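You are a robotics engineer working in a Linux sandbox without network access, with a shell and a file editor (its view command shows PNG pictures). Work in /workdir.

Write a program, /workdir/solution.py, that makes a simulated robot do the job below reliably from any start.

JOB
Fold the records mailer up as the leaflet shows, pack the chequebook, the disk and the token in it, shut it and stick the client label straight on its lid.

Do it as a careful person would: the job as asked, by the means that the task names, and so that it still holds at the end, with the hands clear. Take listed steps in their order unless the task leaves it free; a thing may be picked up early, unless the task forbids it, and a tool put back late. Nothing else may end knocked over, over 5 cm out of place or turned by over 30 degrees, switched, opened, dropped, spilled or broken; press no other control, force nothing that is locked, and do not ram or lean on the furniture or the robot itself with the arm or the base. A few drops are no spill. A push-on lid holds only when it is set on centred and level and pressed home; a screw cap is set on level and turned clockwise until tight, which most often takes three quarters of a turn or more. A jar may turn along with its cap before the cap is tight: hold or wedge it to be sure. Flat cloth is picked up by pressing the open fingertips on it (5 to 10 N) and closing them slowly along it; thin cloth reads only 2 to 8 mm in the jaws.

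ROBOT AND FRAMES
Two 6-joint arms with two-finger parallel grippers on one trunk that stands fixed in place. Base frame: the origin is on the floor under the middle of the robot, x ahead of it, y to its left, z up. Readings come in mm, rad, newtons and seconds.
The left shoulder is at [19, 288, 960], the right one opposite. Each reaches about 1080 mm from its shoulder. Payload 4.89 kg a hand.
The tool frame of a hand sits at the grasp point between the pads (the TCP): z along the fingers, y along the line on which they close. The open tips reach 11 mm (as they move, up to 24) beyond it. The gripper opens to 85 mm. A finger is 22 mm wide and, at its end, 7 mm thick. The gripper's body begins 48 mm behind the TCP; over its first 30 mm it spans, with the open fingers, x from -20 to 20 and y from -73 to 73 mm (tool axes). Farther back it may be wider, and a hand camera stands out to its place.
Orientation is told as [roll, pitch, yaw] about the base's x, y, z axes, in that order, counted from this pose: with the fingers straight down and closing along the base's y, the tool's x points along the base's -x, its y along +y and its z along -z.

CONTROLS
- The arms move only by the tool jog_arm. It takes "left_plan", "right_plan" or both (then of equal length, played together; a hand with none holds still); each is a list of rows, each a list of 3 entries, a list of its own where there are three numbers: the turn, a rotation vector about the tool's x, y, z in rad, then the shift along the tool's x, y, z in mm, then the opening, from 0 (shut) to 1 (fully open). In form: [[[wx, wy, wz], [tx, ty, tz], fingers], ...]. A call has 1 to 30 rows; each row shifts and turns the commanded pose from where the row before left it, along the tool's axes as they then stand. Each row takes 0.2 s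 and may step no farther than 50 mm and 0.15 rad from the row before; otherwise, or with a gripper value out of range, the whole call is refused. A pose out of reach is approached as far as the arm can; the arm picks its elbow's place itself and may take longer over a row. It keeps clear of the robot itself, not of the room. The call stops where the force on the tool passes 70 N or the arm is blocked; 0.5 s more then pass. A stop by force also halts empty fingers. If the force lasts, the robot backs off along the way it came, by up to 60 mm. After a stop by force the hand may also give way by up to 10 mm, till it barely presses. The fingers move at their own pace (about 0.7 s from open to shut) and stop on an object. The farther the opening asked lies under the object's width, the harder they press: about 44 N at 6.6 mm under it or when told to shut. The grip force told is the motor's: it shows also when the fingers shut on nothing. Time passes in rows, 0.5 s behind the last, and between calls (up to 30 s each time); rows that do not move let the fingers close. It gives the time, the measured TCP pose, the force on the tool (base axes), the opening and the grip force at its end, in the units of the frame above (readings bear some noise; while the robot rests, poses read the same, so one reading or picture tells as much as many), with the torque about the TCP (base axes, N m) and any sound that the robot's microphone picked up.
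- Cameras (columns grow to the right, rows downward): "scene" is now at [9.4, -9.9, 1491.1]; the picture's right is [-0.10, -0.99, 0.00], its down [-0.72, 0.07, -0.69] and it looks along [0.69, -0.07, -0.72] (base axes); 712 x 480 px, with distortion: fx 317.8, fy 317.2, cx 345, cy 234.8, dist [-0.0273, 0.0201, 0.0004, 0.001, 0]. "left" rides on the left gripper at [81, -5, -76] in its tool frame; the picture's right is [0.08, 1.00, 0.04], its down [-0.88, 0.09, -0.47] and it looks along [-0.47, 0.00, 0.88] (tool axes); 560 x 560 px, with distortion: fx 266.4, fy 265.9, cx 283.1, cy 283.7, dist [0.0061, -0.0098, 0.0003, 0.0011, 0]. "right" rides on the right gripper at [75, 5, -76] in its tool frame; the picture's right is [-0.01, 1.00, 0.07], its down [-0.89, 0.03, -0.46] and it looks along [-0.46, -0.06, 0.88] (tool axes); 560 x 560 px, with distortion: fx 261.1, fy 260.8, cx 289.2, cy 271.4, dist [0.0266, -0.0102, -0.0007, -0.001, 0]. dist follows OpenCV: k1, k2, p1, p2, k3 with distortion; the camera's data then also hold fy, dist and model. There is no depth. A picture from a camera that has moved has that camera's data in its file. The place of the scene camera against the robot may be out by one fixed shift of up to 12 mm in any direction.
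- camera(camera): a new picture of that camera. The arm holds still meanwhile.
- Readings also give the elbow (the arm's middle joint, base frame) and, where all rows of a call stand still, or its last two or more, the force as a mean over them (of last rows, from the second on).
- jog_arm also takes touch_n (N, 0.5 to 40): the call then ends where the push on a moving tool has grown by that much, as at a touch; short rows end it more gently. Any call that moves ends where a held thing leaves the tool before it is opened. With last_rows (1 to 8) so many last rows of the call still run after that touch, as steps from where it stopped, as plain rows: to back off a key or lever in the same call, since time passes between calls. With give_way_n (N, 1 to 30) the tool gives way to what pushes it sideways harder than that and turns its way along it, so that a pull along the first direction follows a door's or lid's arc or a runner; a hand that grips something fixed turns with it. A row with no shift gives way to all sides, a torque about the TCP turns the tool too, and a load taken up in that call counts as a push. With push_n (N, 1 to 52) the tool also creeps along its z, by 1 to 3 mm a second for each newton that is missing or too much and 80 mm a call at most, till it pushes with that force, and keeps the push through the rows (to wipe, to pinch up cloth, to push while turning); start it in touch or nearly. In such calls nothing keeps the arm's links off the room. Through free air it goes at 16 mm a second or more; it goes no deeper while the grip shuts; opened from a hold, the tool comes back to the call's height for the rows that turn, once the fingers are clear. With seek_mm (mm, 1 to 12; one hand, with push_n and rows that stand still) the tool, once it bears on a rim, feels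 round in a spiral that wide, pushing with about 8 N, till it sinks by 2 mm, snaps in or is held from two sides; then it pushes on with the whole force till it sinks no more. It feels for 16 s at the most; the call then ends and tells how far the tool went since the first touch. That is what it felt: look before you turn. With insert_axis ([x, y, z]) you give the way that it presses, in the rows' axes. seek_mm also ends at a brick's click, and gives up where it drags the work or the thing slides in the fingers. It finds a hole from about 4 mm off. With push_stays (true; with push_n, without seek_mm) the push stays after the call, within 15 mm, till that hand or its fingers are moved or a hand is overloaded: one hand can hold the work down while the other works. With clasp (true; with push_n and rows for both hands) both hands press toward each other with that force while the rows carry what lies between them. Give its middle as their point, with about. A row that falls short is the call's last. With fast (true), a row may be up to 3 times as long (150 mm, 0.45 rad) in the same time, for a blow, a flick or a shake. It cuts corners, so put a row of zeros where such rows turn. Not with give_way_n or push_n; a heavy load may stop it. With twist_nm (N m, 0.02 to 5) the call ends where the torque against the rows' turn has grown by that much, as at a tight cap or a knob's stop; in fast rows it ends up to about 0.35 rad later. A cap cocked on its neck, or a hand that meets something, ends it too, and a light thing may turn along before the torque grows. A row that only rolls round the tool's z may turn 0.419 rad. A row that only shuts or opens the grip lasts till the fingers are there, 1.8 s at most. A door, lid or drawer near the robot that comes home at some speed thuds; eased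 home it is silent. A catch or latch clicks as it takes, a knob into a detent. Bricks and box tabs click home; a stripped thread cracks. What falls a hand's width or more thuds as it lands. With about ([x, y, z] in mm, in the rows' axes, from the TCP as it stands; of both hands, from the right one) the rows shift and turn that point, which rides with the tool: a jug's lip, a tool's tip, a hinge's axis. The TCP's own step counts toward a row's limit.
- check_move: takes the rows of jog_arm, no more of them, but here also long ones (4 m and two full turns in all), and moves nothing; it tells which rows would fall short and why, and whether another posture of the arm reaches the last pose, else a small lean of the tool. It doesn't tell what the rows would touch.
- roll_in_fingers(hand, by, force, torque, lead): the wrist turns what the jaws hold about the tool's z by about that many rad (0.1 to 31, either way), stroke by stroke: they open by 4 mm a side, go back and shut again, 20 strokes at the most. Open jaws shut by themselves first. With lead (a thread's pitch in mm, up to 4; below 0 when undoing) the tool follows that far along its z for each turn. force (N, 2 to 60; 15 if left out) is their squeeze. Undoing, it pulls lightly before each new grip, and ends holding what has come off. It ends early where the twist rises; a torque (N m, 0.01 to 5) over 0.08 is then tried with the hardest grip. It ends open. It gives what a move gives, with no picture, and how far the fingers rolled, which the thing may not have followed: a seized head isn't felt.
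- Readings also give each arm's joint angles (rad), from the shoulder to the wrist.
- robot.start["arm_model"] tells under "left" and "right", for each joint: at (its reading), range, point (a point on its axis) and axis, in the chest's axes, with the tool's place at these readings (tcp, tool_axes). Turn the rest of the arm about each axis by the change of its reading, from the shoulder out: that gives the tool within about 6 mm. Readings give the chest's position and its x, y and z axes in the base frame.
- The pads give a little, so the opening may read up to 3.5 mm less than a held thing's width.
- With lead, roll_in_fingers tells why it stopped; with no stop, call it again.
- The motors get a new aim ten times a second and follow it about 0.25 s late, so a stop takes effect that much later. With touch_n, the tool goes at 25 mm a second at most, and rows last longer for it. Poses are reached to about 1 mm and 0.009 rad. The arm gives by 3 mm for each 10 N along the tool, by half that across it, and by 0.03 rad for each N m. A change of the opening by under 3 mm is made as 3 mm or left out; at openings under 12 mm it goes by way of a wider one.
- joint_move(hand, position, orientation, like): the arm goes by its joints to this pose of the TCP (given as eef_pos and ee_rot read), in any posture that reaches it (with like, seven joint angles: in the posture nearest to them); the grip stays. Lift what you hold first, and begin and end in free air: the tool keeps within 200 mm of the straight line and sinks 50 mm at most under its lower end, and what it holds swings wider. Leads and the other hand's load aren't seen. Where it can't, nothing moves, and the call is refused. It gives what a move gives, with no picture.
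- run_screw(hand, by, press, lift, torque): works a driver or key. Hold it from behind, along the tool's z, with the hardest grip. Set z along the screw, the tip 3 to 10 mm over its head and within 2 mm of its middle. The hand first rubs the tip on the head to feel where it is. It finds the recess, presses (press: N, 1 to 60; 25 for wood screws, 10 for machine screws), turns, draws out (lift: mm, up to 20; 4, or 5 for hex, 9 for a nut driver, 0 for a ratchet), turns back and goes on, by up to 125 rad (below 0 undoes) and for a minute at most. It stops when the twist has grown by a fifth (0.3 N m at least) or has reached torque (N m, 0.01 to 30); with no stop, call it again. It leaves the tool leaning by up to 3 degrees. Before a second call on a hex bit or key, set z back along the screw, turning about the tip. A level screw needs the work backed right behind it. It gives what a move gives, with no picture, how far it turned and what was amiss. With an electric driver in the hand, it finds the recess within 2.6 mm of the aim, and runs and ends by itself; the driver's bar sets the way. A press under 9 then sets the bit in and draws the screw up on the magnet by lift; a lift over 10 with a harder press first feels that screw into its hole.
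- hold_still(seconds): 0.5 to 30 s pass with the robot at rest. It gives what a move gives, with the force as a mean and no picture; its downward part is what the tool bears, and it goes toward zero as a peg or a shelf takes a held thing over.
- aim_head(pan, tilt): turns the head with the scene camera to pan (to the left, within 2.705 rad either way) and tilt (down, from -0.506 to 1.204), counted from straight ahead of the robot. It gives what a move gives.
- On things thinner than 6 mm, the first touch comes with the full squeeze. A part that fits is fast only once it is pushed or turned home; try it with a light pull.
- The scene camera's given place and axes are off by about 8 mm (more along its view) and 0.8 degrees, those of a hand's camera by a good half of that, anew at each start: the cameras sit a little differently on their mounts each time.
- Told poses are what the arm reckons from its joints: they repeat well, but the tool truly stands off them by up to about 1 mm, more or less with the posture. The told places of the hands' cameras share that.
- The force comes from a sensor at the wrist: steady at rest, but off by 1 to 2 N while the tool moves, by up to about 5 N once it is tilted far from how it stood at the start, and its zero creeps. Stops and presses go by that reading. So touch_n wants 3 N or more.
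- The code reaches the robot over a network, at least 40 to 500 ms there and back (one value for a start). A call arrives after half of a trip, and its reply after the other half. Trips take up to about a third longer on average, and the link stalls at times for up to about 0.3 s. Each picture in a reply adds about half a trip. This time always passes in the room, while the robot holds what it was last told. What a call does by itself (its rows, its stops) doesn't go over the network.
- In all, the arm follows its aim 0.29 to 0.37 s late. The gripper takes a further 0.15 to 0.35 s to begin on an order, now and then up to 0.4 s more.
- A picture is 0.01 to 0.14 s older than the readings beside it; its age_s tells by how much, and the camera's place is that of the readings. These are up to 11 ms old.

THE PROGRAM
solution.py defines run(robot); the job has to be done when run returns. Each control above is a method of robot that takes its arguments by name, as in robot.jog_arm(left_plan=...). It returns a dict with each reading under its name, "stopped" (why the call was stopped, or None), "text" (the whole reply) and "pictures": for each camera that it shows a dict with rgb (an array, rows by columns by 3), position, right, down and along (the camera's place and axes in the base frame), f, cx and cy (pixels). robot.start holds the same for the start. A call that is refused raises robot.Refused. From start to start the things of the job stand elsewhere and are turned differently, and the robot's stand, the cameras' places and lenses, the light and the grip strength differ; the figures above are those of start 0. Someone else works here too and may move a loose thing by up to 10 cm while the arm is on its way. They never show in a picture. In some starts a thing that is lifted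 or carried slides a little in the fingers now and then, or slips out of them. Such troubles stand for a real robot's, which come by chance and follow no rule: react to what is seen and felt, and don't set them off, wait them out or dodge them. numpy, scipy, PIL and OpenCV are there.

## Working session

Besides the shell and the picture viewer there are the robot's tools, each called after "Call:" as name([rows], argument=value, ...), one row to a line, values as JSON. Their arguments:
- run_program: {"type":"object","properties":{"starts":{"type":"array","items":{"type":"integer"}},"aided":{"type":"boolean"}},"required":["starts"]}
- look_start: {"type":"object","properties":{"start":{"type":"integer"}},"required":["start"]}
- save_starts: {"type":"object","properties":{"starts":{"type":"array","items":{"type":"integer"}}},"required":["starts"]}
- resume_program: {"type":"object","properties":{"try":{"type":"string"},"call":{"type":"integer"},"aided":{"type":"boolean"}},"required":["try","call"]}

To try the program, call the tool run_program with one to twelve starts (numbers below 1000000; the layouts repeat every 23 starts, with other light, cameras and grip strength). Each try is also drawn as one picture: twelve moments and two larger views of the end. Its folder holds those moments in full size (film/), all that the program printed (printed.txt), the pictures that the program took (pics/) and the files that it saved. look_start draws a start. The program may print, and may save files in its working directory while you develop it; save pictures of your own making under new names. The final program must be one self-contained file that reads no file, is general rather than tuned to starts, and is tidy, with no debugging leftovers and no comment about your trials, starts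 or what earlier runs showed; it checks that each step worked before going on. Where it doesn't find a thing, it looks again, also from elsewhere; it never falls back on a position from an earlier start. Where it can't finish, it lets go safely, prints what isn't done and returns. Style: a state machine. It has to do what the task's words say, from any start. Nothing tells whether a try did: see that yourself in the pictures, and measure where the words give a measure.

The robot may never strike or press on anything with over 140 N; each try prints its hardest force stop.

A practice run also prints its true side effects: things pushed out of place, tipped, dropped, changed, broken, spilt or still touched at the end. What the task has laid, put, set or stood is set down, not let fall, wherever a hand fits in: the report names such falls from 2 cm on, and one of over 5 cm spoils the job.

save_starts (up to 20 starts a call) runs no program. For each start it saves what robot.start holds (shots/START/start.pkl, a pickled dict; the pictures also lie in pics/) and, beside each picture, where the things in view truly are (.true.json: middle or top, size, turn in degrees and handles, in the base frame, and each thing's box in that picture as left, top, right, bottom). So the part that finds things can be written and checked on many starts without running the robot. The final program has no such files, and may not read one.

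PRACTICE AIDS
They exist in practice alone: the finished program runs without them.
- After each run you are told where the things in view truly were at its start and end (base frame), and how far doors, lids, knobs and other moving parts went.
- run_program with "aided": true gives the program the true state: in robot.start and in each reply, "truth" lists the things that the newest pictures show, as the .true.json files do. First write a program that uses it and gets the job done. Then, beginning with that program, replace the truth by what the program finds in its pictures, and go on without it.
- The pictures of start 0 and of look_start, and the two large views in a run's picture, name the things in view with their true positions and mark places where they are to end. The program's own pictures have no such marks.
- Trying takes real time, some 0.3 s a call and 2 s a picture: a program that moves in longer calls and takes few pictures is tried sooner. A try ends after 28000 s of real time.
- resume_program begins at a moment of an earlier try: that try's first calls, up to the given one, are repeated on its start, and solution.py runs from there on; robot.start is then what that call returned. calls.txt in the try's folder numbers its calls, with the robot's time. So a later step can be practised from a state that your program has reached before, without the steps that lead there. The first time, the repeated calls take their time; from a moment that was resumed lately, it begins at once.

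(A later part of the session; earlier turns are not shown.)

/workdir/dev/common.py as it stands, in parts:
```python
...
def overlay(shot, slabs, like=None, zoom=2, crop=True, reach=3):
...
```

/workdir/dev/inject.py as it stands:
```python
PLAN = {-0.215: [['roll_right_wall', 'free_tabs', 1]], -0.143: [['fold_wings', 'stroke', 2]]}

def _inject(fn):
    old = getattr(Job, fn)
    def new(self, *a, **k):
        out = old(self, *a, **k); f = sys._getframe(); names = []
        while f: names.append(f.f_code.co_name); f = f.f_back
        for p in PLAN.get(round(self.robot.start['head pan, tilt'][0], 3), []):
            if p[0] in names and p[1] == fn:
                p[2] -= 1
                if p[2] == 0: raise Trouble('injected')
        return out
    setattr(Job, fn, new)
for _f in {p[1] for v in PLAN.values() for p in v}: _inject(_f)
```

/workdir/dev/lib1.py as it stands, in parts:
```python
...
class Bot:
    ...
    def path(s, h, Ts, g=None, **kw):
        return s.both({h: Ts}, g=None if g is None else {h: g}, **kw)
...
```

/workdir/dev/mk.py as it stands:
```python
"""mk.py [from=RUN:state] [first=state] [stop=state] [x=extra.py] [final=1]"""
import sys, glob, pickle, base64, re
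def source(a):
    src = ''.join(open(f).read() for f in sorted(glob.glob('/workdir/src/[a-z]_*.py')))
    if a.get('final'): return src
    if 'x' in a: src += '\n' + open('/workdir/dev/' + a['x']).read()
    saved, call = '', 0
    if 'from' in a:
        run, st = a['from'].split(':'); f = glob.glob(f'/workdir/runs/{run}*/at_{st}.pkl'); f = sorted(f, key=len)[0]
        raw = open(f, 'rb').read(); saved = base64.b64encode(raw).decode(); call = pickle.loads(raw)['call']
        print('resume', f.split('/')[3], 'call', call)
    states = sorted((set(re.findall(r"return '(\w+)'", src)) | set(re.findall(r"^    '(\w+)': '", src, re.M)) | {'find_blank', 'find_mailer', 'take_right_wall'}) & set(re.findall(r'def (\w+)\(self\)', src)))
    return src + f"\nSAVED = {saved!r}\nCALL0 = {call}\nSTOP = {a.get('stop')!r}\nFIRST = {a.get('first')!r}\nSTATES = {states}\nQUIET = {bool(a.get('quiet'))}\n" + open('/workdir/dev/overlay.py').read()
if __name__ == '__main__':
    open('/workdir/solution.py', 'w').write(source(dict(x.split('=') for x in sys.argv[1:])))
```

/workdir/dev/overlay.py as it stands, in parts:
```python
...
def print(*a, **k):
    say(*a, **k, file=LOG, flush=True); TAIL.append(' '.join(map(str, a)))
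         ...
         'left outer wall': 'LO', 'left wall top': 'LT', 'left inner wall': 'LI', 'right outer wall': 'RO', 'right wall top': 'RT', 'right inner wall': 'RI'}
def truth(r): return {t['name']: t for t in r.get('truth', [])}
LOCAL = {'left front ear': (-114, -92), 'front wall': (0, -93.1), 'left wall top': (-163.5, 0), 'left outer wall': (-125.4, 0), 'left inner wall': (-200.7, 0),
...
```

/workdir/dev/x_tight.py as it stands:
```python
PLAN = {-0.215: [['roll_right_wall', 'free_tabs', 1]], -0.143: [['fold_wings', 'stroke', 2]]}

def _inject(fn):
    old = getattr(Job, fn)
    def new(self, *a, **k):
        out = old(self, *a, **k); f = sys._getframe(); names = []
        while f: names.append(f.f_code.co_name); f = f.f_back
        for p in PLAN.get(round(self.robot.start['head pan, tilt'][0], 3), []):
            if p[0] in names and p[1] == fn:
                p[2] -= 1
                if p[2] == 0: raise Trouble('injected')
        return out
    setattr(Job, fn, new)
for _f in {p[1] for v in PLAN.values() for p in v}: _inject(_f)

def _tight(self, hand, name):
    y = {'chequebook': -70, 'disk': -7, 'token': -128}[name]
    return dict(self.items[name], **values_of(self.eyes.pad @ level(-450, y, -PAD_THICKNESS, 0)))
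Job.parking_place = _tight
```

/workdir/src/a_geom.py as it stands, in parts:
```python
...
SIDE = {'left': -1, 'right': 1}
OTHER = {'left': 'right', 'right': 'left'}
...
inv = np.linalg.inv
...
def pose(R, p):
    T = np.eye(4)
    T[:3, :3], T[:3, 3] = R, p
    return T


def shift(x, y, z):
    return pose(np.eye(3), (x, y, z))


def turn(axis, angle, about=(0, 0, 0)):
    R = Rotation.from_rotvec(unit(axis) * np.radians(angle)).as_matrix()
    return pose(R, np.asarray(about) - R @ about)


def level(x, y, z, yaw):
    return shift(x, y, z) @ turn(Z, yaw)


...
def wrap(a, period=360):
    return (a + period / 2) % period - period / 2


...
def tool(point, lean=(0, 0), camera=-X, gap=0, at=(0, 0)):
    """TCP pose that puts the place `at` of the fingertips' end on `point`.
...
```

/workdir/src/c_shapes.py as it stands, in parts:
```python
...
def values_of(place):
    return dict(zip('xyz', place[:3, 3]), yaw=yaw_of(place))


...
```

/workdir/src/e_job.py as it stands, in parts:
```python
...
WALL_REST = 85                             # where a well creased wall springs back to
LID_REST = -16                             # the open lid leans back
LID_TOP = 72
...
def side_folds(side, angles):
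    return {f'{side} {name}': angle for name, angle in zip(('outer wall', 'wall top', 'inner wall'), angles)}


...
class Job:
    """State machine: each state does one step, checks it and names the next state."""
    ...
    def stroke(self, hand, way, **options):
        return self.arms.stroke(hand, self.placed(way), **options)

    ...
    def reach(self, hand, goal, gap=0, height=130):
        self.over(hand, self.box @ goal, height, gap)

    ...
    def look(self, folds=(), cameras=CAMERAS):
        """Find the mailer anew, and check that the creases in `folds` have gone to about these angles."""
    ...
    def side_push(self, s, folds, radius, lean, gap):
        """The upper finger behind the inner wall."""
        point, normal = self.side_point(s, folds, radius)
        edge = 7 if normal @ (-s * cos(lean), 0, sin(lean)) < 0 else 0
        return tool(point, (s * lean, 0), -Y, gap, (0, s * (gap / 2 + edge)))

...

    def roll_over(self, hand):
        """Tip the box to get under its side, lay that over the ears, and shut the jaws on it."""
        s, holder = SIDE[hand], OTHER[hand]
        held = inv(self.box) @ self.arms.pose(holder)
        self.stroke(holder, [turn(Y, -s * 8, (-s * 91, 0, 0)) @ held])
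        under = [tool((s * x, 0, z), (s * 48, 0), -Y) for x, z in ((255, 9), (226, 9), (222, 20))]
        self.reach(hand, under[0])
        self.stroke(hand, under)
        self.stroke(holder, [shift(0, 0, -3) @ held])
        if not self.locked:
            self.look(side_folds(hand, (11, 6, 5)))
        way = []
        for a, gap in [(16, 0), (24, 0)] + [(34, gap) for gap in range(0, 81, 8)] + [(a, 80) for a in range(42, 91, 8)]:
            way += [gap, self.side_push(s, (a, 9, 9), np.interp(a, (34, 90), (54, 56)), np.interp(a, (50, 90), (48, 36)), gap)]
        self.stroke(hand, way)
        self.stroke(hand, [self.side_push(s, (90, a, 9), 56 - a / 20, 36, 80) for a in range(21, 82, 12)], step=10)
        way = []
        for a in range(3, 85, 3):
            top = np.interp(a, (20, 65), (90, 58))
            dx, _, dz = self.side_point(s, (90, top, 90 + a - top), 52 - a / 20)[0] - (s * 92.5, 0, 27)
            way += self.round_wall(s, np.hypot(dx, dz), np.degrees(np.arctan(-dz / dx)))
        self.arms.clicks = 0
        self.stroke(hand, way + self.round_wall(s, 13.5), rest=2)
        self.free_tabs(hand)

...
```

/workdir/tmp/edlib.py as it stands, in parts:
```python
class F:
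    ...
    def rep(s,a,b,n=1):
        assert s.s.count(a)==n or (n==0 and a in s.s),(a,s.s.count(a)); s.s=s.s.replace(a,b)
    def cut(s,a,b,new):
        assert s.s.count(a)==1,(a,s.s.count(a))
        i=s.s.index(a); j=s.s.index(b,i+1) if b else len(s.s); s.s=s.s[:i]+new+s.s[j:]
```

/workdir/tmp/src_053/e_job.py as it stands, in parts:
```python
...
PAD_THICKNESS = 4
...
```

Call:
run_program(starts=[10,14,7,9], aided=true)

```text
start 10: the program ran to its end; ended at 1029 s after 544 calls; force stops 0; side effects: none; picture: runs/062_start10/film.png
truly, at the start (base frame, mm): records mailer middle [807.0, -385.0, 736.0], turned -31.0 degrees; chequebook middle [756.0, -114.0, 742.0], turned -125.0 degrees; records mailer inside top [809.0, -381.0, 737.0], turned -31.0 degrees; disk middle [540.0, -222.0, 742.0], turned -28.0 degrees; token middle [696.0, -9.0, 742.0], turned -120.0 degrees; client label middle [1083.0, -437.0, 805.0], turned -41.0 degrees; records mailer left lid wing middle [813.0, -172.0, 736.0], turned to 0.0 degrees (shut 90.0, open 0.0); records mailer left front ear middle [662.0, -405.0, 736.0], turned to -0.0 degrees (shut 90.0, open 0.0); records mailer front wall middle [758.0, -464.0, 736.0], turned to 0.0 degrees (shut 90.0, open 0.0); records mailer left back ear middle [757.0, -247.0, 736.0], turned to 0.0 degrees (shut 90.0, open 0.0); records mailer left inner wall middle [635.0, -281.0, 736.0], turned to -0.0 degrees (shut 90.0, open 0.0)
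truly, at the end (base frame, mm): records mailer middle [668.0, -198.0, 736.0], turned -83.0 degrees; chequebook middle [478.0, -63.0, 738.0], turned 140.0 degrees; records mailer inside top [672.0, -198.0, 737.0], turned -83.0 degrees; disk middle [511.0, -7.0, 738.0], turned -44.0 degrees; token middle [443.0, -111.0, 738.0], turned 139.0 degrees; client label middle [1084.0, -438.0, 805.0], turned -41.0 degrees; records mailer right inner wall middle [685.0, -336.0, 797.0], turned to 59.1 degrees (shut 90.0, open 0.0); records mailer right lid wing middle [779.0, -290.0, 855.0], turned to 0.0 degrees (shut 90.0, open 0.0); records mailer left lid wing middle [752.0, -81.0, 855.0], turned to 0.1 degrees (shut 90.0, open 0.0); records mailer right front ear middle [645.0, -290.0, 771.0], turned to 88.6 degrees (shut 90.0, open 0.0); records mailer right wall top middle [688.0, -353.0, 765.0], turned to 41.9 degrees (shut 90.0, open 0.0); records mailer tuck flap middle [806.0, -180.0, 932.0], turned to -0.8 degrees (shut 90.0, open 0.0); records mailer lid middle [765.0, -186.0, 855.0], turned to -17.2 degrees (shut 90.0, open 0.0); records mailer left front ear middle [622.0, -120.0, 771.0], turned to 99.7 degrees (shut 90.0, open 0.0); records mailer right back ear middle [718.0, -281.0, 773.0], turned to 88.7 degrees (shut 90.0, open 0.0); records mailer right outer wall middle [683.0, -320.0, 749.0], turned to 22.4 degrees (shut 90.0, open 0.0)
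truly, parts that move: records mailer left lid wing turns from 90 (shut) to 0 (open) degrees: 0 at the start, 0 to 0.1 on the way, 0.1 at the end; records mailer left front ear turns from 90 (shut) to 0 (open) degrees: -0 at the start, -78.1 to 172 on the way, 99.7 at the end; records mailer front wall turns from 90 (shut) to 0 (open) degrees: 0 at the start, 0 to 161.4 on the way, 86.4 at the end; records mailer left back ear turns from 90 (shut) to 0 (open) degrees: 0 at the start, -76 to 171.5 on the way, 80.4 at the end; records mailer left inner wall turns from 90 (shut) to 0 (open) degrees: -0 at the start, -0 to -0 on the way, 0 at the end; records mailer left outer wall turns from 90 (shut) to 0 (open) degrees: 0 at the start, 0 to 8.5 on the way, -0 at the end; records mailer left wall top turns from 90 (shut) to 0 (open) degrees: -0 at the start, -0 to 0.4 on the way, 0.4 at the end; records mailer back wall turns from 90 (shut) to 0 (open) degrees: -0 at the start, -0.5 to 160.8 on the way, 79.5 at the end
== lock_right_wall call 533 t=1003
roll_right_wall: injected
lock_right_wall: the right wall is not doubled in the jaws
lock_right_wall: the right wall is not doubled in the jaws
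lock_right_wall: the right wall is not doubled in the jaws
lock_right_wall: the right wall is not doubled in the jaws
lock_right_wall: the right wall is not doubled in the jaws
lock_right_wall: the right wall is not doubled in the jaws
Not done: fold the mailer, pack the chequebook, pack the disk, pack the token, shut the mailer, stick the label on

start 14: the program crashed; ended at 533 s after 285 calls; force stops 0; side effects: none; picture: runs/062_start14/film.png
truly, at the start (base frame, mm): records mailer middle [802.0, -279.0, 743.0], turned -46.0 degrees; chequebook middle [595.0, -4.0, 749.0], turned 6.0 degrees; records mailer inside top [805.0, -276.0, 744.0], turned -46.0 degrees; disk middle [813.0, 84.0, 749.0], turned -26.0 degrees; token middle [735.0, -13.0, 749.0], turned 158.0 degrees; client label middle [1075.0, -343.0, 812.0], turned -43.0 degrees; records mailer left front ear middle [657.0, -262.0, 743.0], turned to 0.1 degrees (shut 90.0, open 0.0); records mailer front wall middle [736.0, -344.0, 743.0], turned to 0.0 degrees (shut 90.0, open 0.0); records mailer left outer wall middle [715.0, -189.0, 743.0], turned to -0.0 degrees (shut 90.0, open 0.0); records mailer right front ear middle [816.0, -425.0, 743.0], turned to -0.0 degrees (shut 90.0, open 0.0); records mailer left wall top middle [688.0, -162.0, 743.0], turned to 0.0 degrees (shut 90.0, open 0.0); records mailer left inner wall middle [662.0, -135.0, 743.0], turned to 0.0 degrees (shut 90.0, open 0.0); records mailer right outer wall middle [890.0, -369.0, 743.0], turned to 0.0 degrees (shut 90.0, open 0.0); records mailer left back ear middle [789.0, -133.0, 743.0], turned to 0.0 degrees (shut 90.0, open 0.0); records mailer back wall middle [869.0, -213.0,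 743.0], turned to 0.0 degrees (shut 90.0, open 0.0); blue desk pad middle [865.0, -209.0, 739.0], turned -43.0 degrees
truly, at the end (base frame, mm): records mailer middle [668.0, -62.0, 743.0], turned -86.0 degrees; chequebook middle [482.0, 48.0, 745.0], turned 138.0 degrees; records mailer inside top [672.0, -62.0, 744.0], turned -86.0 degrees; disk middle [517.0, 107.0, 745.0], turned 139.0 degrees; token middle [446.0, 3.0, 745.0], turned -43.0 degrees; client label middle [1076.0, -343.0, 812.0], turned -43.0 degrees; records mailer left wall top middle [661.0, 25.0, 812.0], turned to 90.4 degrees (shut 90.0, open 0.0); records mailer left lid wing middle [720.0, 22.0, 875.0], turned to 89.2 degrees (shut 90.0, open 0.0); records mailer front wall middle [609.0, -67.0, 777.0], turned to 89.5 degrees (shut 90.0, open 0.0); records mailer left outer wall middle [661.0, 29.0, 777.0], turned to 89.6 degrees (shut 90.0, open 0.0); records mailer tuck flap middle [751.0, -56.0, 940.0], turned to 66.0 degrees (shut 90.0, open 0.0); records mailer left inner wall middle [662.0, 21.0, 778.0], turned to 89.0 degrees (shut 90.0, open 0.0); records mailer lid middle [749.0, -56.0, 864.0], turned to -23.4 degrees (shut 90.0, open 0.0); records mailer right wall top middle [675.0, -150.0, 812.0], turned to 90.2 degrees (shut 90.0, open 0.0); records mailer right lid wing middle [732.0, -140.0, 875.0], turned to 84.1 degrees (shut 90.0, open 0.0); records mailer back wall middle [727.0, -58.0, 777.0], turned to 90.1 degrees (shut 90.0, open 0.0)
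truly, parts that move: records mailer left front ear turns from 90 (shut) to 0 (open) degrees: 0.1 at the start, -78.6 to 172 on the way, 89.5 at the end; records mailer front wall turns from 90 (shut) to 0 (open) degrees: 0 at the start, 0 to 161.6 on the way, 89.5 at the end; records mailer left outer wall turns from 90 (shut) to 0 (open) degrees: -0 at the start, -0 to 90.4 on the way, 89.6 at the end; records mailer right front ear turns from 90 (shut) to 0 (open) degrees: -0 at the start, -78.6 to 170.2 on the way, 89.5 at the end; records mailer left wall top turns from 90 (shut) to 0 (open) degrees: 0 at the start, 0 to 90.4 on the way, 90.4 at the end; records mailer left inner wall turns from 90 (shut) to 0 (open) degrees: 0 at the start, 0 to 99 on the way, 89 at the end; records mailer right outer wall turns from 90 (shut) to 0 (open) degrees: 0 at the start, 0 to 90.4 on the way, 89.6 at the end; records mailer left back ear turns from 90 (shut) to 0 (open) degrees: 0 at the start, -76.1 to 166.5 on the way, 89.5 at the end
Traceback (most recent call last):
  File "solution.py", line 1613, in run
    try: job.run(state)
         ~~~~~~~^^^^^^^
  File "solution.py", line 1463, in run
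    state = getattr(self, state)()
  File "solution.py", line 1610, in go
    return fn()
  File "solution.py", line 1307, in pack
    self.pick(hand, name)
    ~~~~~~~~~^^^^^^^^^^^^
  File "solution.py", line 862, in pick
    self.drag_clear(hand, name)
    ~~~~~~~~~~~~~~~^^^^^^^^^^^^
  File "solution.py", line 886, in drag_clear
    place = self.roomy_place(self.items[name], [seen[other] for other in seen if other != name])
  File "solution.py", line 871, in roomy_place
    steps = [footprint(pad_shape(values_of(self.pad))), footprint(mailer_shape({**self.folds, **values_of(self.box)}))]
                                           ^^^^^^^^
AttributeError: 'Job' object has no attribute 'pad'

start 7: the program crashed; ended at 633 s after 282 calls; force stops 0; side effects: none; picture: runs/062_start7/film.png
truly, at the start (base frame, mm): records mailer middle [803.0, -289.0, 750.0], turned -2.0 degrees; chequebook middle [459.0, -281.0, 756.0], turned -11.0 degrees; records mailer inside top [804.0, -285.0, 751.0], turned -2.0 degrees; disk middle [591.0, -112.0, 756.0], turned -25.0 degrees; token middle [528.0, -28.0, 756.0], turned 14.0 degrees; client label middle [1062.0, -185.0, 819.0], turned -8.0 degrees; mailer leaflet middle [852.0, 175.0, 877.0], turned -7.0 degrees; records mailer left front ear middle [686.0, -376.0, 750.0], turned to -0.0 degrees (shut 90.0, open 0.0); records mailer left inner wall middle [603.0, -280.0, 750.0], turned to -0.0 degrees (shut 90.0, open 0.0); records mailer left lid wing middle [706.0, -99.0, 750.0], turned to 0.0 degrees (shut 90.0, open 0.0); records mailer left wall top middle [640.0, -282.0, 750.0], turned to -0.0 degrees (shut 90.0, open 0.0); records mailer tuck flap middle [815.0, -15.0, 750.0], turned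 to -0.0 degrees (shut 90.0, open 0.0); records mailer left outer wall middle [678.0, -283.0, 750.0], turned to 0.0 degrees (shut 90.0, open 0.0); records mailer lid middle [811.0, -103.0, 750.0], turned to -0.0 degrees (shut 90.0, open 0.0); records mailer left back ear middle [694.0, -192.0, 750.0], turned to 0.0 degrees (shut 90.0, open 0.0); records mailer front wall middle [799.0, -382.0, 750.0], turned to 0.0 degrees (shut 90.0, open 0.0)
truly, at the end (base frame, mm): records mailer middle [571.0, -198.0, 750.0], turned -65.0 degrees; chequebook middle [357.0, -207.0, 752.0], turned -8.0 degrees; records mailer inside top [574.0, -196.0, 751.0], turned -65.0 degrees; disk middle [362.0, -140.0, 752.0], turned -3.0 degrees; token middle [349.0, -261.0, 752.0], turned -6.0 degrees; client label middle [1063.0, -185.0, 819.0], turned -8.0 degrees; records mailer left wall top middle [534.0, -118.0, 819.0], turned to 89.2 degrees (shut 90.0, open 0.0); records mailer front wall middle [517.0, -222.0, 784.0], turned to 89.5 degrees (shut 90.0, open 0.0); records mailer left lid wing middle [591.0, -99.0, 882.0], turned to 86.4 degrees (shut 90.0, open 0.0); records mailer tuck flap middle [647.0, -162.0, 946.0], turned to 66.9 degrees (shut 90.0, open 0.0); records mailer left inner wall middle [536.0, -121.0, 785.0], turned to 90.2 degrees (shut 90.0, open 0.0); records mailer left outer wall middle [533.0, -115.0, 785.0], turned to 89.6 degrees (shut 90.0, open 0.0); records mailer lid middle [646.0, -163.0, 872.0], turned to -23.0 degrees (shut 90.0, open 0.0); records mailer right wall top middle [607.0, -277.0, 819.0], turned to 90.5 degrees (shut 90.0, open 0.0); records mailer right lid wing middle [659.0, -247.0, 882.0], turned to 85.9 degrees (shut 90.0,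 open 0.0); records mailer right inner wall middle [606.0, -274.0, 785.0], turned to 88.9 degrees (shut 90.0, open 0.0)
truly, parts that move: records mailer left front ear turns from 90 (shut) to 0 (open) degrees: -0 at the start, -74.7 to 172 on the way, 89.5 at the end; records mailer left inner wall turns from 90 (shut) to 0 (open) degrees: -0 at the start, -0 to 110.1 on the way, 90.2 at the end; records mailer left lid wing turns from 90 (shut) to 0 (open) degrees: 0 at the start, 0 to 162.7 on the way, 86.4 at the end; records mailer left wall top turns from 90 (shut) to 0 (open) degrees: -0 at the start, -0 to 99.4 on the way, 89.2 at the end; records mailer tuck flap turns from 90 (shut) to 0 (open) degrees: -0 at the start, -1 to 128.5 on the way, 66.9 at the end; records mailer left outer wall turns from 90 (shut) to 0 (open) degrees: 0 at the start, 0 to 90.4 on the way, 89.6 at the end; records mailer lid turns from 90 (shut) to 0 (open) degrees: -0 at the start, -49 to 9.5 on the way, -23 at the end; records mailer left back ear turns from 90 (shut) to 0 (open) degrees: 0 at the start, -64.9 to 164.1 on the way, 89.5 at the end
Traceback (most recent call last):
  File "solution.py", line 1613, in run
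    try: job.run(state)
         ~~~~~~~^^^^^^^
  File "solution.py", line 1463, in run
    state = getattr(self, state)()
  File "solution.py", line 1610, in go
    return fn()
  File "solution.py", line 1307, in pack
    self.pick(hand, name)
    ~~~~~~~~~^^^^^^^^^^^^
  File "solution.py", line 862, in pick
    self.drag_clear(hand, name)
    ~~~~~~~~~~~~~~~^^^^^^^^^^^^
  File "solution.py", line 886, in drag_clear
    place = self.roomy_place(self.items[name], [seen[other] for other in seen if other != name])
  File "solution.py", line 871, in roomy_place
    steps = [footprint(pad_shape(values_of(self.pad))), footprint(mailer_shape({**self.folds, **values_of(self.box)}))]
                                           ^^^^^^^^
AttributeError: 'Job' object has no attribute 'pad'

start 9: the program crashed; ended at 700 s after 289 calls; force stops 0; side effects: none; picture: runs/062_start9/film.png
truly, at the start (base frame, mm): records mailer middle [794.0, -229.0, 746.0], turned -36.0 degrees; chequebook middle [701.0, 14.0, 752.0], turned 147.0 degrees; records mailer inside top [796.0, -225.0, 748.0], turned -36.0 degrees; disk middle [567.0, 52.0, 753.0], turned 80.0 degrees; token middle [635.0, 130.0, 753.0], turned -137.0 degrees; client label middle [1068.0, -272.0, 816.0], turned -38.0 degrees; records mailer front wall middle [738.0, -304.0, 746.0], turned to 0.0 degrees (shut 90.0, open 0.0); records mailer left front ear middle [647.0, -235.0, 746.0], turned to -0.0 degrees (shut 90.0, open 0.0); records mailer left outer wall middle [693.0, -154.0, 746.0], turned to 0.0 degrees (shut 90.0, open 0.0); records mailer right front ear middle [830.0, -370.0, 746.0], turned to -0.0 degrees (shut 90.0, open 0.0); records mailer left wall top middle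 [662.0, -132.0, 746.0], turned to -0.0 degrees (shut 90.0, open 0.0); records mailer left inner wall middle [632.0, -109.0, 746.0], turned to -0.0 degrees (shut 90.0, open 0.0); records mailer right outer wall middle [894.0, -303.0, 746.0], turned to 0.0 degrees (shut 90.0, open 0.0); records mailer left back ear middle [757.0, -87.0, 746.0], turned to 0.0 degrees (shut 90.0, open 0.0); records mailer back wall middle [849.0, -153.0, 746.0], turned to -0.0 degrees (shut 90.0, open 0.0); blue desk pad middle [848.0, -156.0, 743.0], turned -38.0 degrees
truly, at the end (base frame, mm): records mailer middle [643.0, -27.0, 746.0], turned -82.0 degrees; chequebook middle [445.0, 75.0, 748.0], turned 146.0 degrees; records mailer inside top [647.0, -26.0, 748.0], turned -82.0 degrees; disk middle [480.0, 133.0, 749.0], turned -41.0 degrees; token middle [416.0, 24.0, 749.0], turned 142.0 degrees; client label middle [1068.0, -272.0, 815.0], turned -38.0 degrees; records mailer left wall top middle [631.0, 60.0, 816.0], turned to 89.1 degrees (shut 90.0, open 0.0); records mailer left lid wing middle [690.0, 62.0, 879.0], turned to 85.6 degrees (shut 90.0, open 0.0); records mailer front wall middle [585.0, -35.0, 781.0], turned to 89.5 degrees (shut 90.0, open 0.0); records mailer left outer wall middle [631.0, 64.0, 781.0], turned to 89.6 degrees (shut 90.0, open 0.0); records mailer left inner wall middle [632.0, 57.0, 782.0], turned to 90.3 degrees (shut 90.0, open 0.0); records mailer tuck flap middle [726.0, -15.0, 943.0], turned to 67.7 degrees (shut 90.0, open 0.0); records mailer lid middle [725.0, -15.0, 868.0], turned to -23.8 degrees (shut 90.0, open 0.0); records mailer right wall top middle [656.0, -113.0, 815.0], turned to 91.2 degrees (shut 90.0, open 0.0);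 records mailer right lid wing middle [713.0, -99.0, 879.0], turned to 86.6 degrees (shut 90.0, open 0.0); records mailer back wall middle [702.0, -18.0, 781.0], turned to 90.1 degrees (shut 90.0, open 0.0)
truly, parts that move: records mailer front wall turns from 90 (shut) to 0 (open) degrees: 0 at the start, 0 to 161.6 on the way, 89.5 at the end; records mailer left front ear turns from 90 (shut) to 0 (open) degrees: -0 at the start, -78.6 to 171.9 on the way, 89.5 at the end; records mailer left outer wall turns from 90 (shut) to 0 (open) degrees: 0 at the start, 0 to 90.4 on the way, 89.6 at the end; records mailer right front ear turns from 90 (shut) to 0 (open) degrees: -0 at the start, -78.6 to 171.4 on the way, 89.5 at the end; records mailer left wall top turns from 90 (shut) to 0 (open) degrees: -0 at the start, -0 to 89.6 on the way, 89.1 at the end; records mailer left inner wall turns from 90 (shut) to 0 (open) degrees: -0 at the start, -0 to 100.6 on the way, 90.3 at the end; records mailer right outer wall turns from 90 (shut) to 0 (open) degrees: 0 at the start, 0 to 90.4 on the way, 89.6 at the end; records mailer left back ear turns from 90 (shut) to 0 (open) degrees: 0 at the start, -76 to 166.6 on the way, 89.5 at the end
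Traceback (most recent call last):
  File "solution.py", line 1613, in run
    try: job.run(state)
         ~~~~~~~^^^^^^^
  File "solution.py", line 1463, in run
    state = getattr(self, state)()
  File "solution.py", line 1610, in go
    return fn()
  File "solution.py", line 1307, in pack
    self.pick(hand, name)
    ~~~~~~~~~^^^^^^^^^^^^
  File "solution.py", line 862, in pick
    self.drag_clear(hand, name)
    ~~~~~~~~~~~~~~~^^^^^^^^^^^^
  File "solution.py", line 886, in drag_clear
    place = self.roomy_place(self.items[name], [seen[other] for other in seen if other != name])
  File "solution.py", line 871, in roomy_place
    steps = [footprint(pad_shape(values_of(self.pad))), footprint(mailer_shape({**self.folds, **values_of(self.box)}))]
                                           ^^^^^^^^
AttributeError: 'Job' object has no attribute 'pad'
```

```bash
cd /workdir && sed -i 's/pad_shape(values_of(self.pad))), footprint(mailer/pad_shape(values_of(self.eyes.pad))), footprint(mailer/' src/e_job.py && cat > dev/lint.py <<'EOF'
import ast, re, sys, builtins
sys.path.insert(0, '/workdir/dev'); import mk
src = mk.source({'final': 1}); tree = ast.parse(src); have = {}
for c in [n for n in tree.body if isinstance(n, ast.ClassDef)]:
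    have[c.name] = {n.name for n in c.body if isinstance(n, ast.FunctionDef)} | {n.attr for n in ast.walk(c) if isinstance(n, ast.Attribute) and isinstance(n.ctx, ast.Store)}
for c in [n for n in tree.body if isinstance(n, ast.ClassDef)]:
    text = ast.get_source_segment(src, c)
    for owner, cls in (('self', c.name), ('arms', 'Arms'), ('eyes', 'Eyes'), ('shot', 'Shot'), ('fit', 'Fit')):
        for a in set(re.findall(r'\b' + owner + r'\.(\w+)', text)) - have[cls]: print('unknown', c.name, owner, a)
names = {n.id for n in ast.walk(tree) if isinstance(n, ast.Name) and isinstance(n.ctx, ast.Store)} | {n.name for n in ast.walk(tree) if isinstance(n, (ast.FunctionDef, ast.ClassDef))} | {n.arg for n in ast.walk(tree) if isinstance(n, ast.arg)} | {a.asname or a.name for n in ast.walk(tree) if isinstance(n, (ast.Import, ast.ImportFrom)) for a in n.names}
print('undefined', {n.id for n in ast.walk(tree) if isinstance(n, ast.Name)} - names - set(dir(builtins)))
print('unused', [n for n in names if len(re.findall(r'\b' + n + r'\b', src)) == 1])
print('lines', src.count('\n'), 'longest', max(map(len, src.split('\n'))))
EOF
python3 dev/lint.py; for f in runs/05[3-9]*/log.txt runs/062*/log.txt; do echo -n "$(basename $(dirname $f)) "; awk '/^== /{s=$2} /press_tab:12 /{c[s]++} /free_tabs:8 /{f[s]++} END{print "R",c["lock_right_wall"],f["roll_right_wall"]+0,"L",c["lock_left_wall"],f["roll_left_wall"]+0}' $f; done | column -c 160; sed -n '/== lock_right_wall/,/== seat/p' runs/062_start9/log.txt | cut -c1-130
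```

```text
undefined {'trouble'}
unused ['wrap']
lines 1478 longest 139
== lock_right_wall call 191 t=465
192 lock_righ:1 L -92,31,30 F1,-1,-1 g2.8 M(0,-2,1 y0 t1) 
193 lock_righ:2 L -92,31,31 F-1,0,-1 g24.8 M(-2,-2,-1 y0 t0) RT=79.8 RI=99.5 right hand): the held thing left the tool;
194 lock_righ:2 L -92,31,31 F-1,0,-1 g24.8 
195 press_tab:6 L 10,-60,107 F-1,2,-2 g0.0 F=87 B=85 
196 press_tab:7 L 88,-45,87 F-1,1,-3 g0.0 
197 press_tab:9 L 88,-45,77 F-1,2,-1 g0.0 F=88 B=88 RT=80.5 RI=98.8 left hand): the force on the tool changed  heard: click, click
198 press_tab:12 R 88,-0,25 F-1,1,0 g9.2 M(-1,-3,0 y0 t0) RT=81.1 RI=99.3 
199 press_tab:15 L 88,-45,76 F0,1,24 g0.0 M(0,-3,0 y0 t0) 
200 press_tab:15 L 88,-45,75 F0,1,31 g0.0 
201 press_tab:17 R 87,-0,26 F0,0,0 g12.7 M(0,-3,-1 y0 t0) RT=85.2 RI=94.2 
202 press_tab:22 R 88,-0,27 F0,-3,2 g9.7 M(-1,-3,-1 y0 t0) RT=86.5 RI=93.8 
203 press_tab:23 L 88,-44,95 F-1,1,-2 g0.0 M(0,-2,-1 y0 t0) 
204 press_tab:24 L 10,-60,106 F-1,2,-3 g0.0 
== roll_left_wall call 204 t=492
205 roll_over:4 R 91,0,27 F0,0,5 g9.7 M(0,-3,11 y0 t8) 
206 roll_over:6 L -255,1,9 F-1,1,-2 g0.0 
207 roll_over:7 L -222,0,20 F-2,1,-3 g0.0 
208 roll_over:8 R 88,1,27 F2,-3,10 g9.7 M(0,-2,1 y0 t1) LT=5.4 LI=4.8 
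209 roll_over:14 L -112,0,104 F-3,1,-2 g79.7 LBe=90 LO=90 LT=8.5 LI=7.3 
210 roll_over:15 L -64,0,50 F-3,1,0 g79.9 M(0,-2,-1 y0 t0) LT=77.2 LI=11.6 
211 roll_over:22 L -85,1,29 F0,-3,8 g15.5 M(1,-1,-1 y0 t0) LFe=90 LT=74.9 LI=96.9 
212 roll_over:22 L -85,1,29 F0,-3,8 g15.5 
== lock_left_wall call 212 t=519
213 lock_left:1 R 89,1,27 F0,0,0 g24.8 LT=74.5 LI=97.7 RI=92.9 
214 press_tab:6 R -11,-61,103 F0,2,0 g0.0 LT=73.8 LI=98.7 
215 press_tab:6 R -10,-60,106 F0,1,0 g0.0 
216 press_tab:7 R -88,-45,86 F1,2,0 g0.0 LT=73.3 LI=99.6 
217 press_tab:9 R -88,-45,78 F0,2,2 g0.0 LT=72.7 LI=100.6 right hand): the force on the tool changed
218 press_tab:12 L -86,1,28 F-1,-1,-1 g9.7 M(3,-2,-1 y0 t0) LT=80.8 LI=99.6 left hand): the held thing left the tool;  heard: clic
219 press_tab:12 L -87,0,28 F0,-2,5 g9.7 M(2,-2,0 y0 t0) 
220 press_tab:15 R -88,-45,75 F0,0,31 g0.0 F=89 B=89 
221 press_tab:15 R -88,-45,75 F1,-1,36 g0.0 M(1,-2,0 y0 t0) 
222 press_tab:17 L -87,-0,23 F-1,0,0 g12.7 M(1,-2,-1 y0 t0) LT=87.3 LI=92.1 
223 press_tab:22 L -87,-1,22 F1,-3,0 g9.7 LT=88.5 
224 press_tab:23 R -87,-44,97 F-1,3,0 g0.0 M(1,-1,0 y0 t0) 
225 press_tab:24 R -10,-60,106 F0,2,0 g0.0 M(1,-1,-1 y0 t0) 
226 lock_left:3 L -88,0,23 F-1,0,0 g24.8 LT=87.5 
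227 stand_by:3 R 166,-84,292 F-1,2,0 g85.3 
== seat_walls call 227 t=552bash: column: command not found
```

```bash
cd /workdir && grep -n "wrap" src/*.py; for f in runs/05[3-9]*/log.txt runs/062*/log.txt; do echo -n "$(basename $(dirname $f) | sed s/_start/:/) "; awk '/^== /{s=$2} /press_tab:17 /{c[s]++} /free_tabs:8 /{f[s]++} END{printf "R%d/%d L%d/%d;  ",c["lock_right_wall"],f["roll_right_wall"],c["lock_left_wall"],f["roll_left_wall"]}' $f; done; echo; cat src/a_geom.py | sed -n 28,140p
```

```text
src/a_geom.py:67:def wrap(a, period=360):
053:22 R0/0 L0/0;  053:23 R0/0 L0/0;  053:35 R0/1 L0/1;  053:4 R0/1 L0/2;  053:49 R0/1 L0/1;  053:52 R0/1 L0/2;  053:53 R0/1 L0/1;  053:55 R0/0 L0/0;  053:57 R0/0 L0/0;  053:60 R0/1 L0/1;  054:1 R0/0 L0/2;  054:16 R0/0 L0/0;  054:19 R0/0 L0/1;  054:22 R0/0 L0/1;  054:23 R0/0 L0/0;  054:35 R0/0 L0/1;  054:55 R0/0 L0/0;  054:57 R0/0 L0/0;  055:12 R0/2 L0/2;  055:16 R0/1 L0/0;  055:27 R0/0 L0/1;  055:39 R0/1 L0/1;  055:44 R0/0 L0/0;  055:55 R0/0 L0/0;  055:7 R0/0 L0/2;  055:8 R0/1 L0/1;  056:10 R0/0 L0/0;  056:11 R1/2 L1/2;  056:13 R2/0 L2/0;  056:14 R2/0 L2/0;  056:7 R3/0 L1/2;  056:9 R2/0 L1/0;  058:86 R0/0 L0/0;  059:75 R3/0 L1/2;  059:83 R1/2 L1/2;  059:86 R2/0 L2/1;  062:10 R0/0 L0/0;  062:14 R2/0 L1/0;  062:7 R3/0 L1/2;  062:9 R1/0 L1/0;  


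# ---------------------------------------------------------------- geometry (mm, degrees)

def sin(a):
    return np.sin(np.radians(a))


def cos(a):
    return np.cos(np.radians(a))


def unit(v):
    return np.asarray(v, float) / np.linalg.norm(v)


def pose(R, p):
    T = np.eye(4)
    T[:3, :3], T[:3, 3] = R, p
    return T


def shift(x, y, z):
    return pose(np.eye(3), (x, y, z))


def turn(axis, angle, about=(0, 0, 0)):
    R = Rotation.from_rotvec(unit(axis) * np.radians(angle)).as_matrix()
    return pose(R, np.asarray(about) - R @ about)


def level(x, y, z, yaw):
    return shift(x, y, z) @ turn(Z, yaw)


def yaw_of(T):
    return np.degrees(np.arctan2(T[1, 0], T[0, 0]))


def wrap(a, period=360):
    return (a + period / 2) % period - period / 2


def apply(T, points):
    return np.asarray(points, float) @ T[:3, :3].T + T[:3, 3]


def twist(A, B):
    return Rotation.from_matrix(A[:3, :3].T @ B[:3, :3]).as_rotvec()


def blend(A, B, s):
    R = A[:3, :3] @ Rotation.from_rotvec(twist(A, B) * s).as_matrix()
    return pose(R, A[:3, 3] + s * (B[:3, 3] - A[:3, 3]))


def apart(A, B):
    """Distance in mm and angle in rad between two poses."""
    return np.linalg.norm(A[:3, 3] - B[:3, 3]), np.linalg.norm(twist(A, B))


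def tip_reach(gap):
    """How far the fingertips stand beyond the TCP at this opening."""
    return 23.8 - 0.9425 * (56.96 - np.sqrt(57.15 ** 2 - (gap / 2 - 4.93) ** 2))


def tool(point, lean=(0, 0), camera=-X, gap=0, at=(0, 0)):
    """TCP pose that puts the place `at` of the fingertips' end on `point`.

    The wrist leans by `lean` toward +x and +y; the hand's camera faces `camera`.
    """
    z = -unit([*np.tan(np.radians(lean)), 1])
    x = unit(camera - z * (np.asarray(camera) @ z))
    R = np.column_stack([x, np.cross(z, x), z])
    return pose(R, np.asarray(point, float) - R @ (*at, tip_reach(gap)))


def touching(point, normal, lean, camera):
    """TCP pose in which the shut fingertips touch a face with this outward normal."""
    R = tool(point, lean, camera)[:3, :3]
    stand_off = np.abs(normal @ R[:, :2]) @ (11, 7)
    return tool(np.asarray(point) + normal * stand_off, lean, camera)
```

```bash
cd /workdir && cat > tmp/ed.py <<'EOF'
from edlib import *
with F('src/a_geom.py') as f:
    f.rep('''def wrap(a, period=360):
    return (a + period / 2) % period - period / 2


''', '')
with F('dev/overlay.py') as f:
    f.rep("def truth(r):", "def wrap(a, period=360): return (a + period / 2) % period - period / 2\ndef truth(r):")
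with F('src/e_job.py') as f:
    f.cut('    def roll_over(self, hand):', '        way = []\n        for a in range(3, 85, 3):', '''    def raise_flat_side(self, hand):
        """Tip the box to get under its side, stand that up and lay it over the ears."""
        s, holder = SIDE[hand], OTHER[hand]
        held = inv(self.box) @ self.arms.pose(holder)
        self.stroke(holder, [turn(Y, -s * 8, (-s * 91, 0, 0)) @ held])
        under = [tool((s * x, 0, z), (s * 48, 0), -Y) for x, z in ((255, 9), (226, 9), (222, 20))]
        self.reach(hand, under[0])
        self.stroke(hand, under)
        self.stroke(holder, [shift(0, 0, -3) @ held])
        if not self.locked:
            self.look(side_folds(hand, (11, 6, 5)))
        way = []
        for a, gap in [(16, 0), (24, 0)] + [(34, gap) for gap in range(0, 81, 8)] + [(a, 80) for a in range(42, 91, 8)]:
            way += [gap, self.side_push(s, (a, 9, 9), np.interp(a, (34, 90), (54, 56)), np.interp(a, (50, 90), (48, 36)), gap)]
        self.stroke(hand, way)
        self.folds.update(side_folds(hand, SIDE_REST))
        self.stroke(hand, [self.side_push(s, (90, a, 9), 56 - a / 20, 36, 80) for a in range(21, 82, 12)], step=10)

    def raise_creased_side(self, hand):
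        """Stand a side that has sprung open up again, and open the jaws over its top."""
        s = SIDE[hand]

        def finger(x, z, gap=0):
            return tool((s * x, 0, z), (s * 48, 0), -Y, gap, (0, -s * gap / 2))
        self.reach(hand, finger(195, 9))
        self.stroke(hand, [finger(160, 9), finger(138, 30), finger(118, 56)], step=10)
        self.stroke(hand, [w for gap in range(0, 81, 5) for w in (gap, finger(118, 56, gap))])

    def roll_over(self, hand):
        """Bring a side between the jaws, and shut them on it so that it doubles over the ears."""
        s = SIDE[hand]
        if self.folds[f'{hand} wall top'] < SIDE_REST[1]:
            self.raise_flat_side(hand)
        else:
            self.raise_creased_side(hand)
''')
    f.rep("LID_REST = -16 ", "SIDE_REST = (22, 42, 59)                   # the same for the three creases of a side that is let go unlocked\nLID_REST = -16 ")
EOF
PYTHONPATH=tmp python3 tmp/ed.py; python3 dev/lint.py; python3 dev/mk_inject.py 10:roll_right_wall:free_tabs:1 9:roll_left_wall:free_tabs:1 7:roll_right_wall:raise_flat_side:1 7:roll_left_wall:raise_flat_side:1 && cat dev/inject.py > dev/x_tight.py && cat >> dev/x_tight.py <<'EOF'

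def _tight(self, hand, name):
    y = {'chequebook': -70, 'disk': -7, 'token': -128}[name]
    return dict(self.items[name], **values_of(self.eyes.pad @ level(-450, y, -PAD_THICKNESS, 0)))
Job.parking_place = _tight
EOF
python3 dev/mk.py x=x_tight.py
```

```text
undefined {'trouble'}
unused []
lines 1494 longest 139
```

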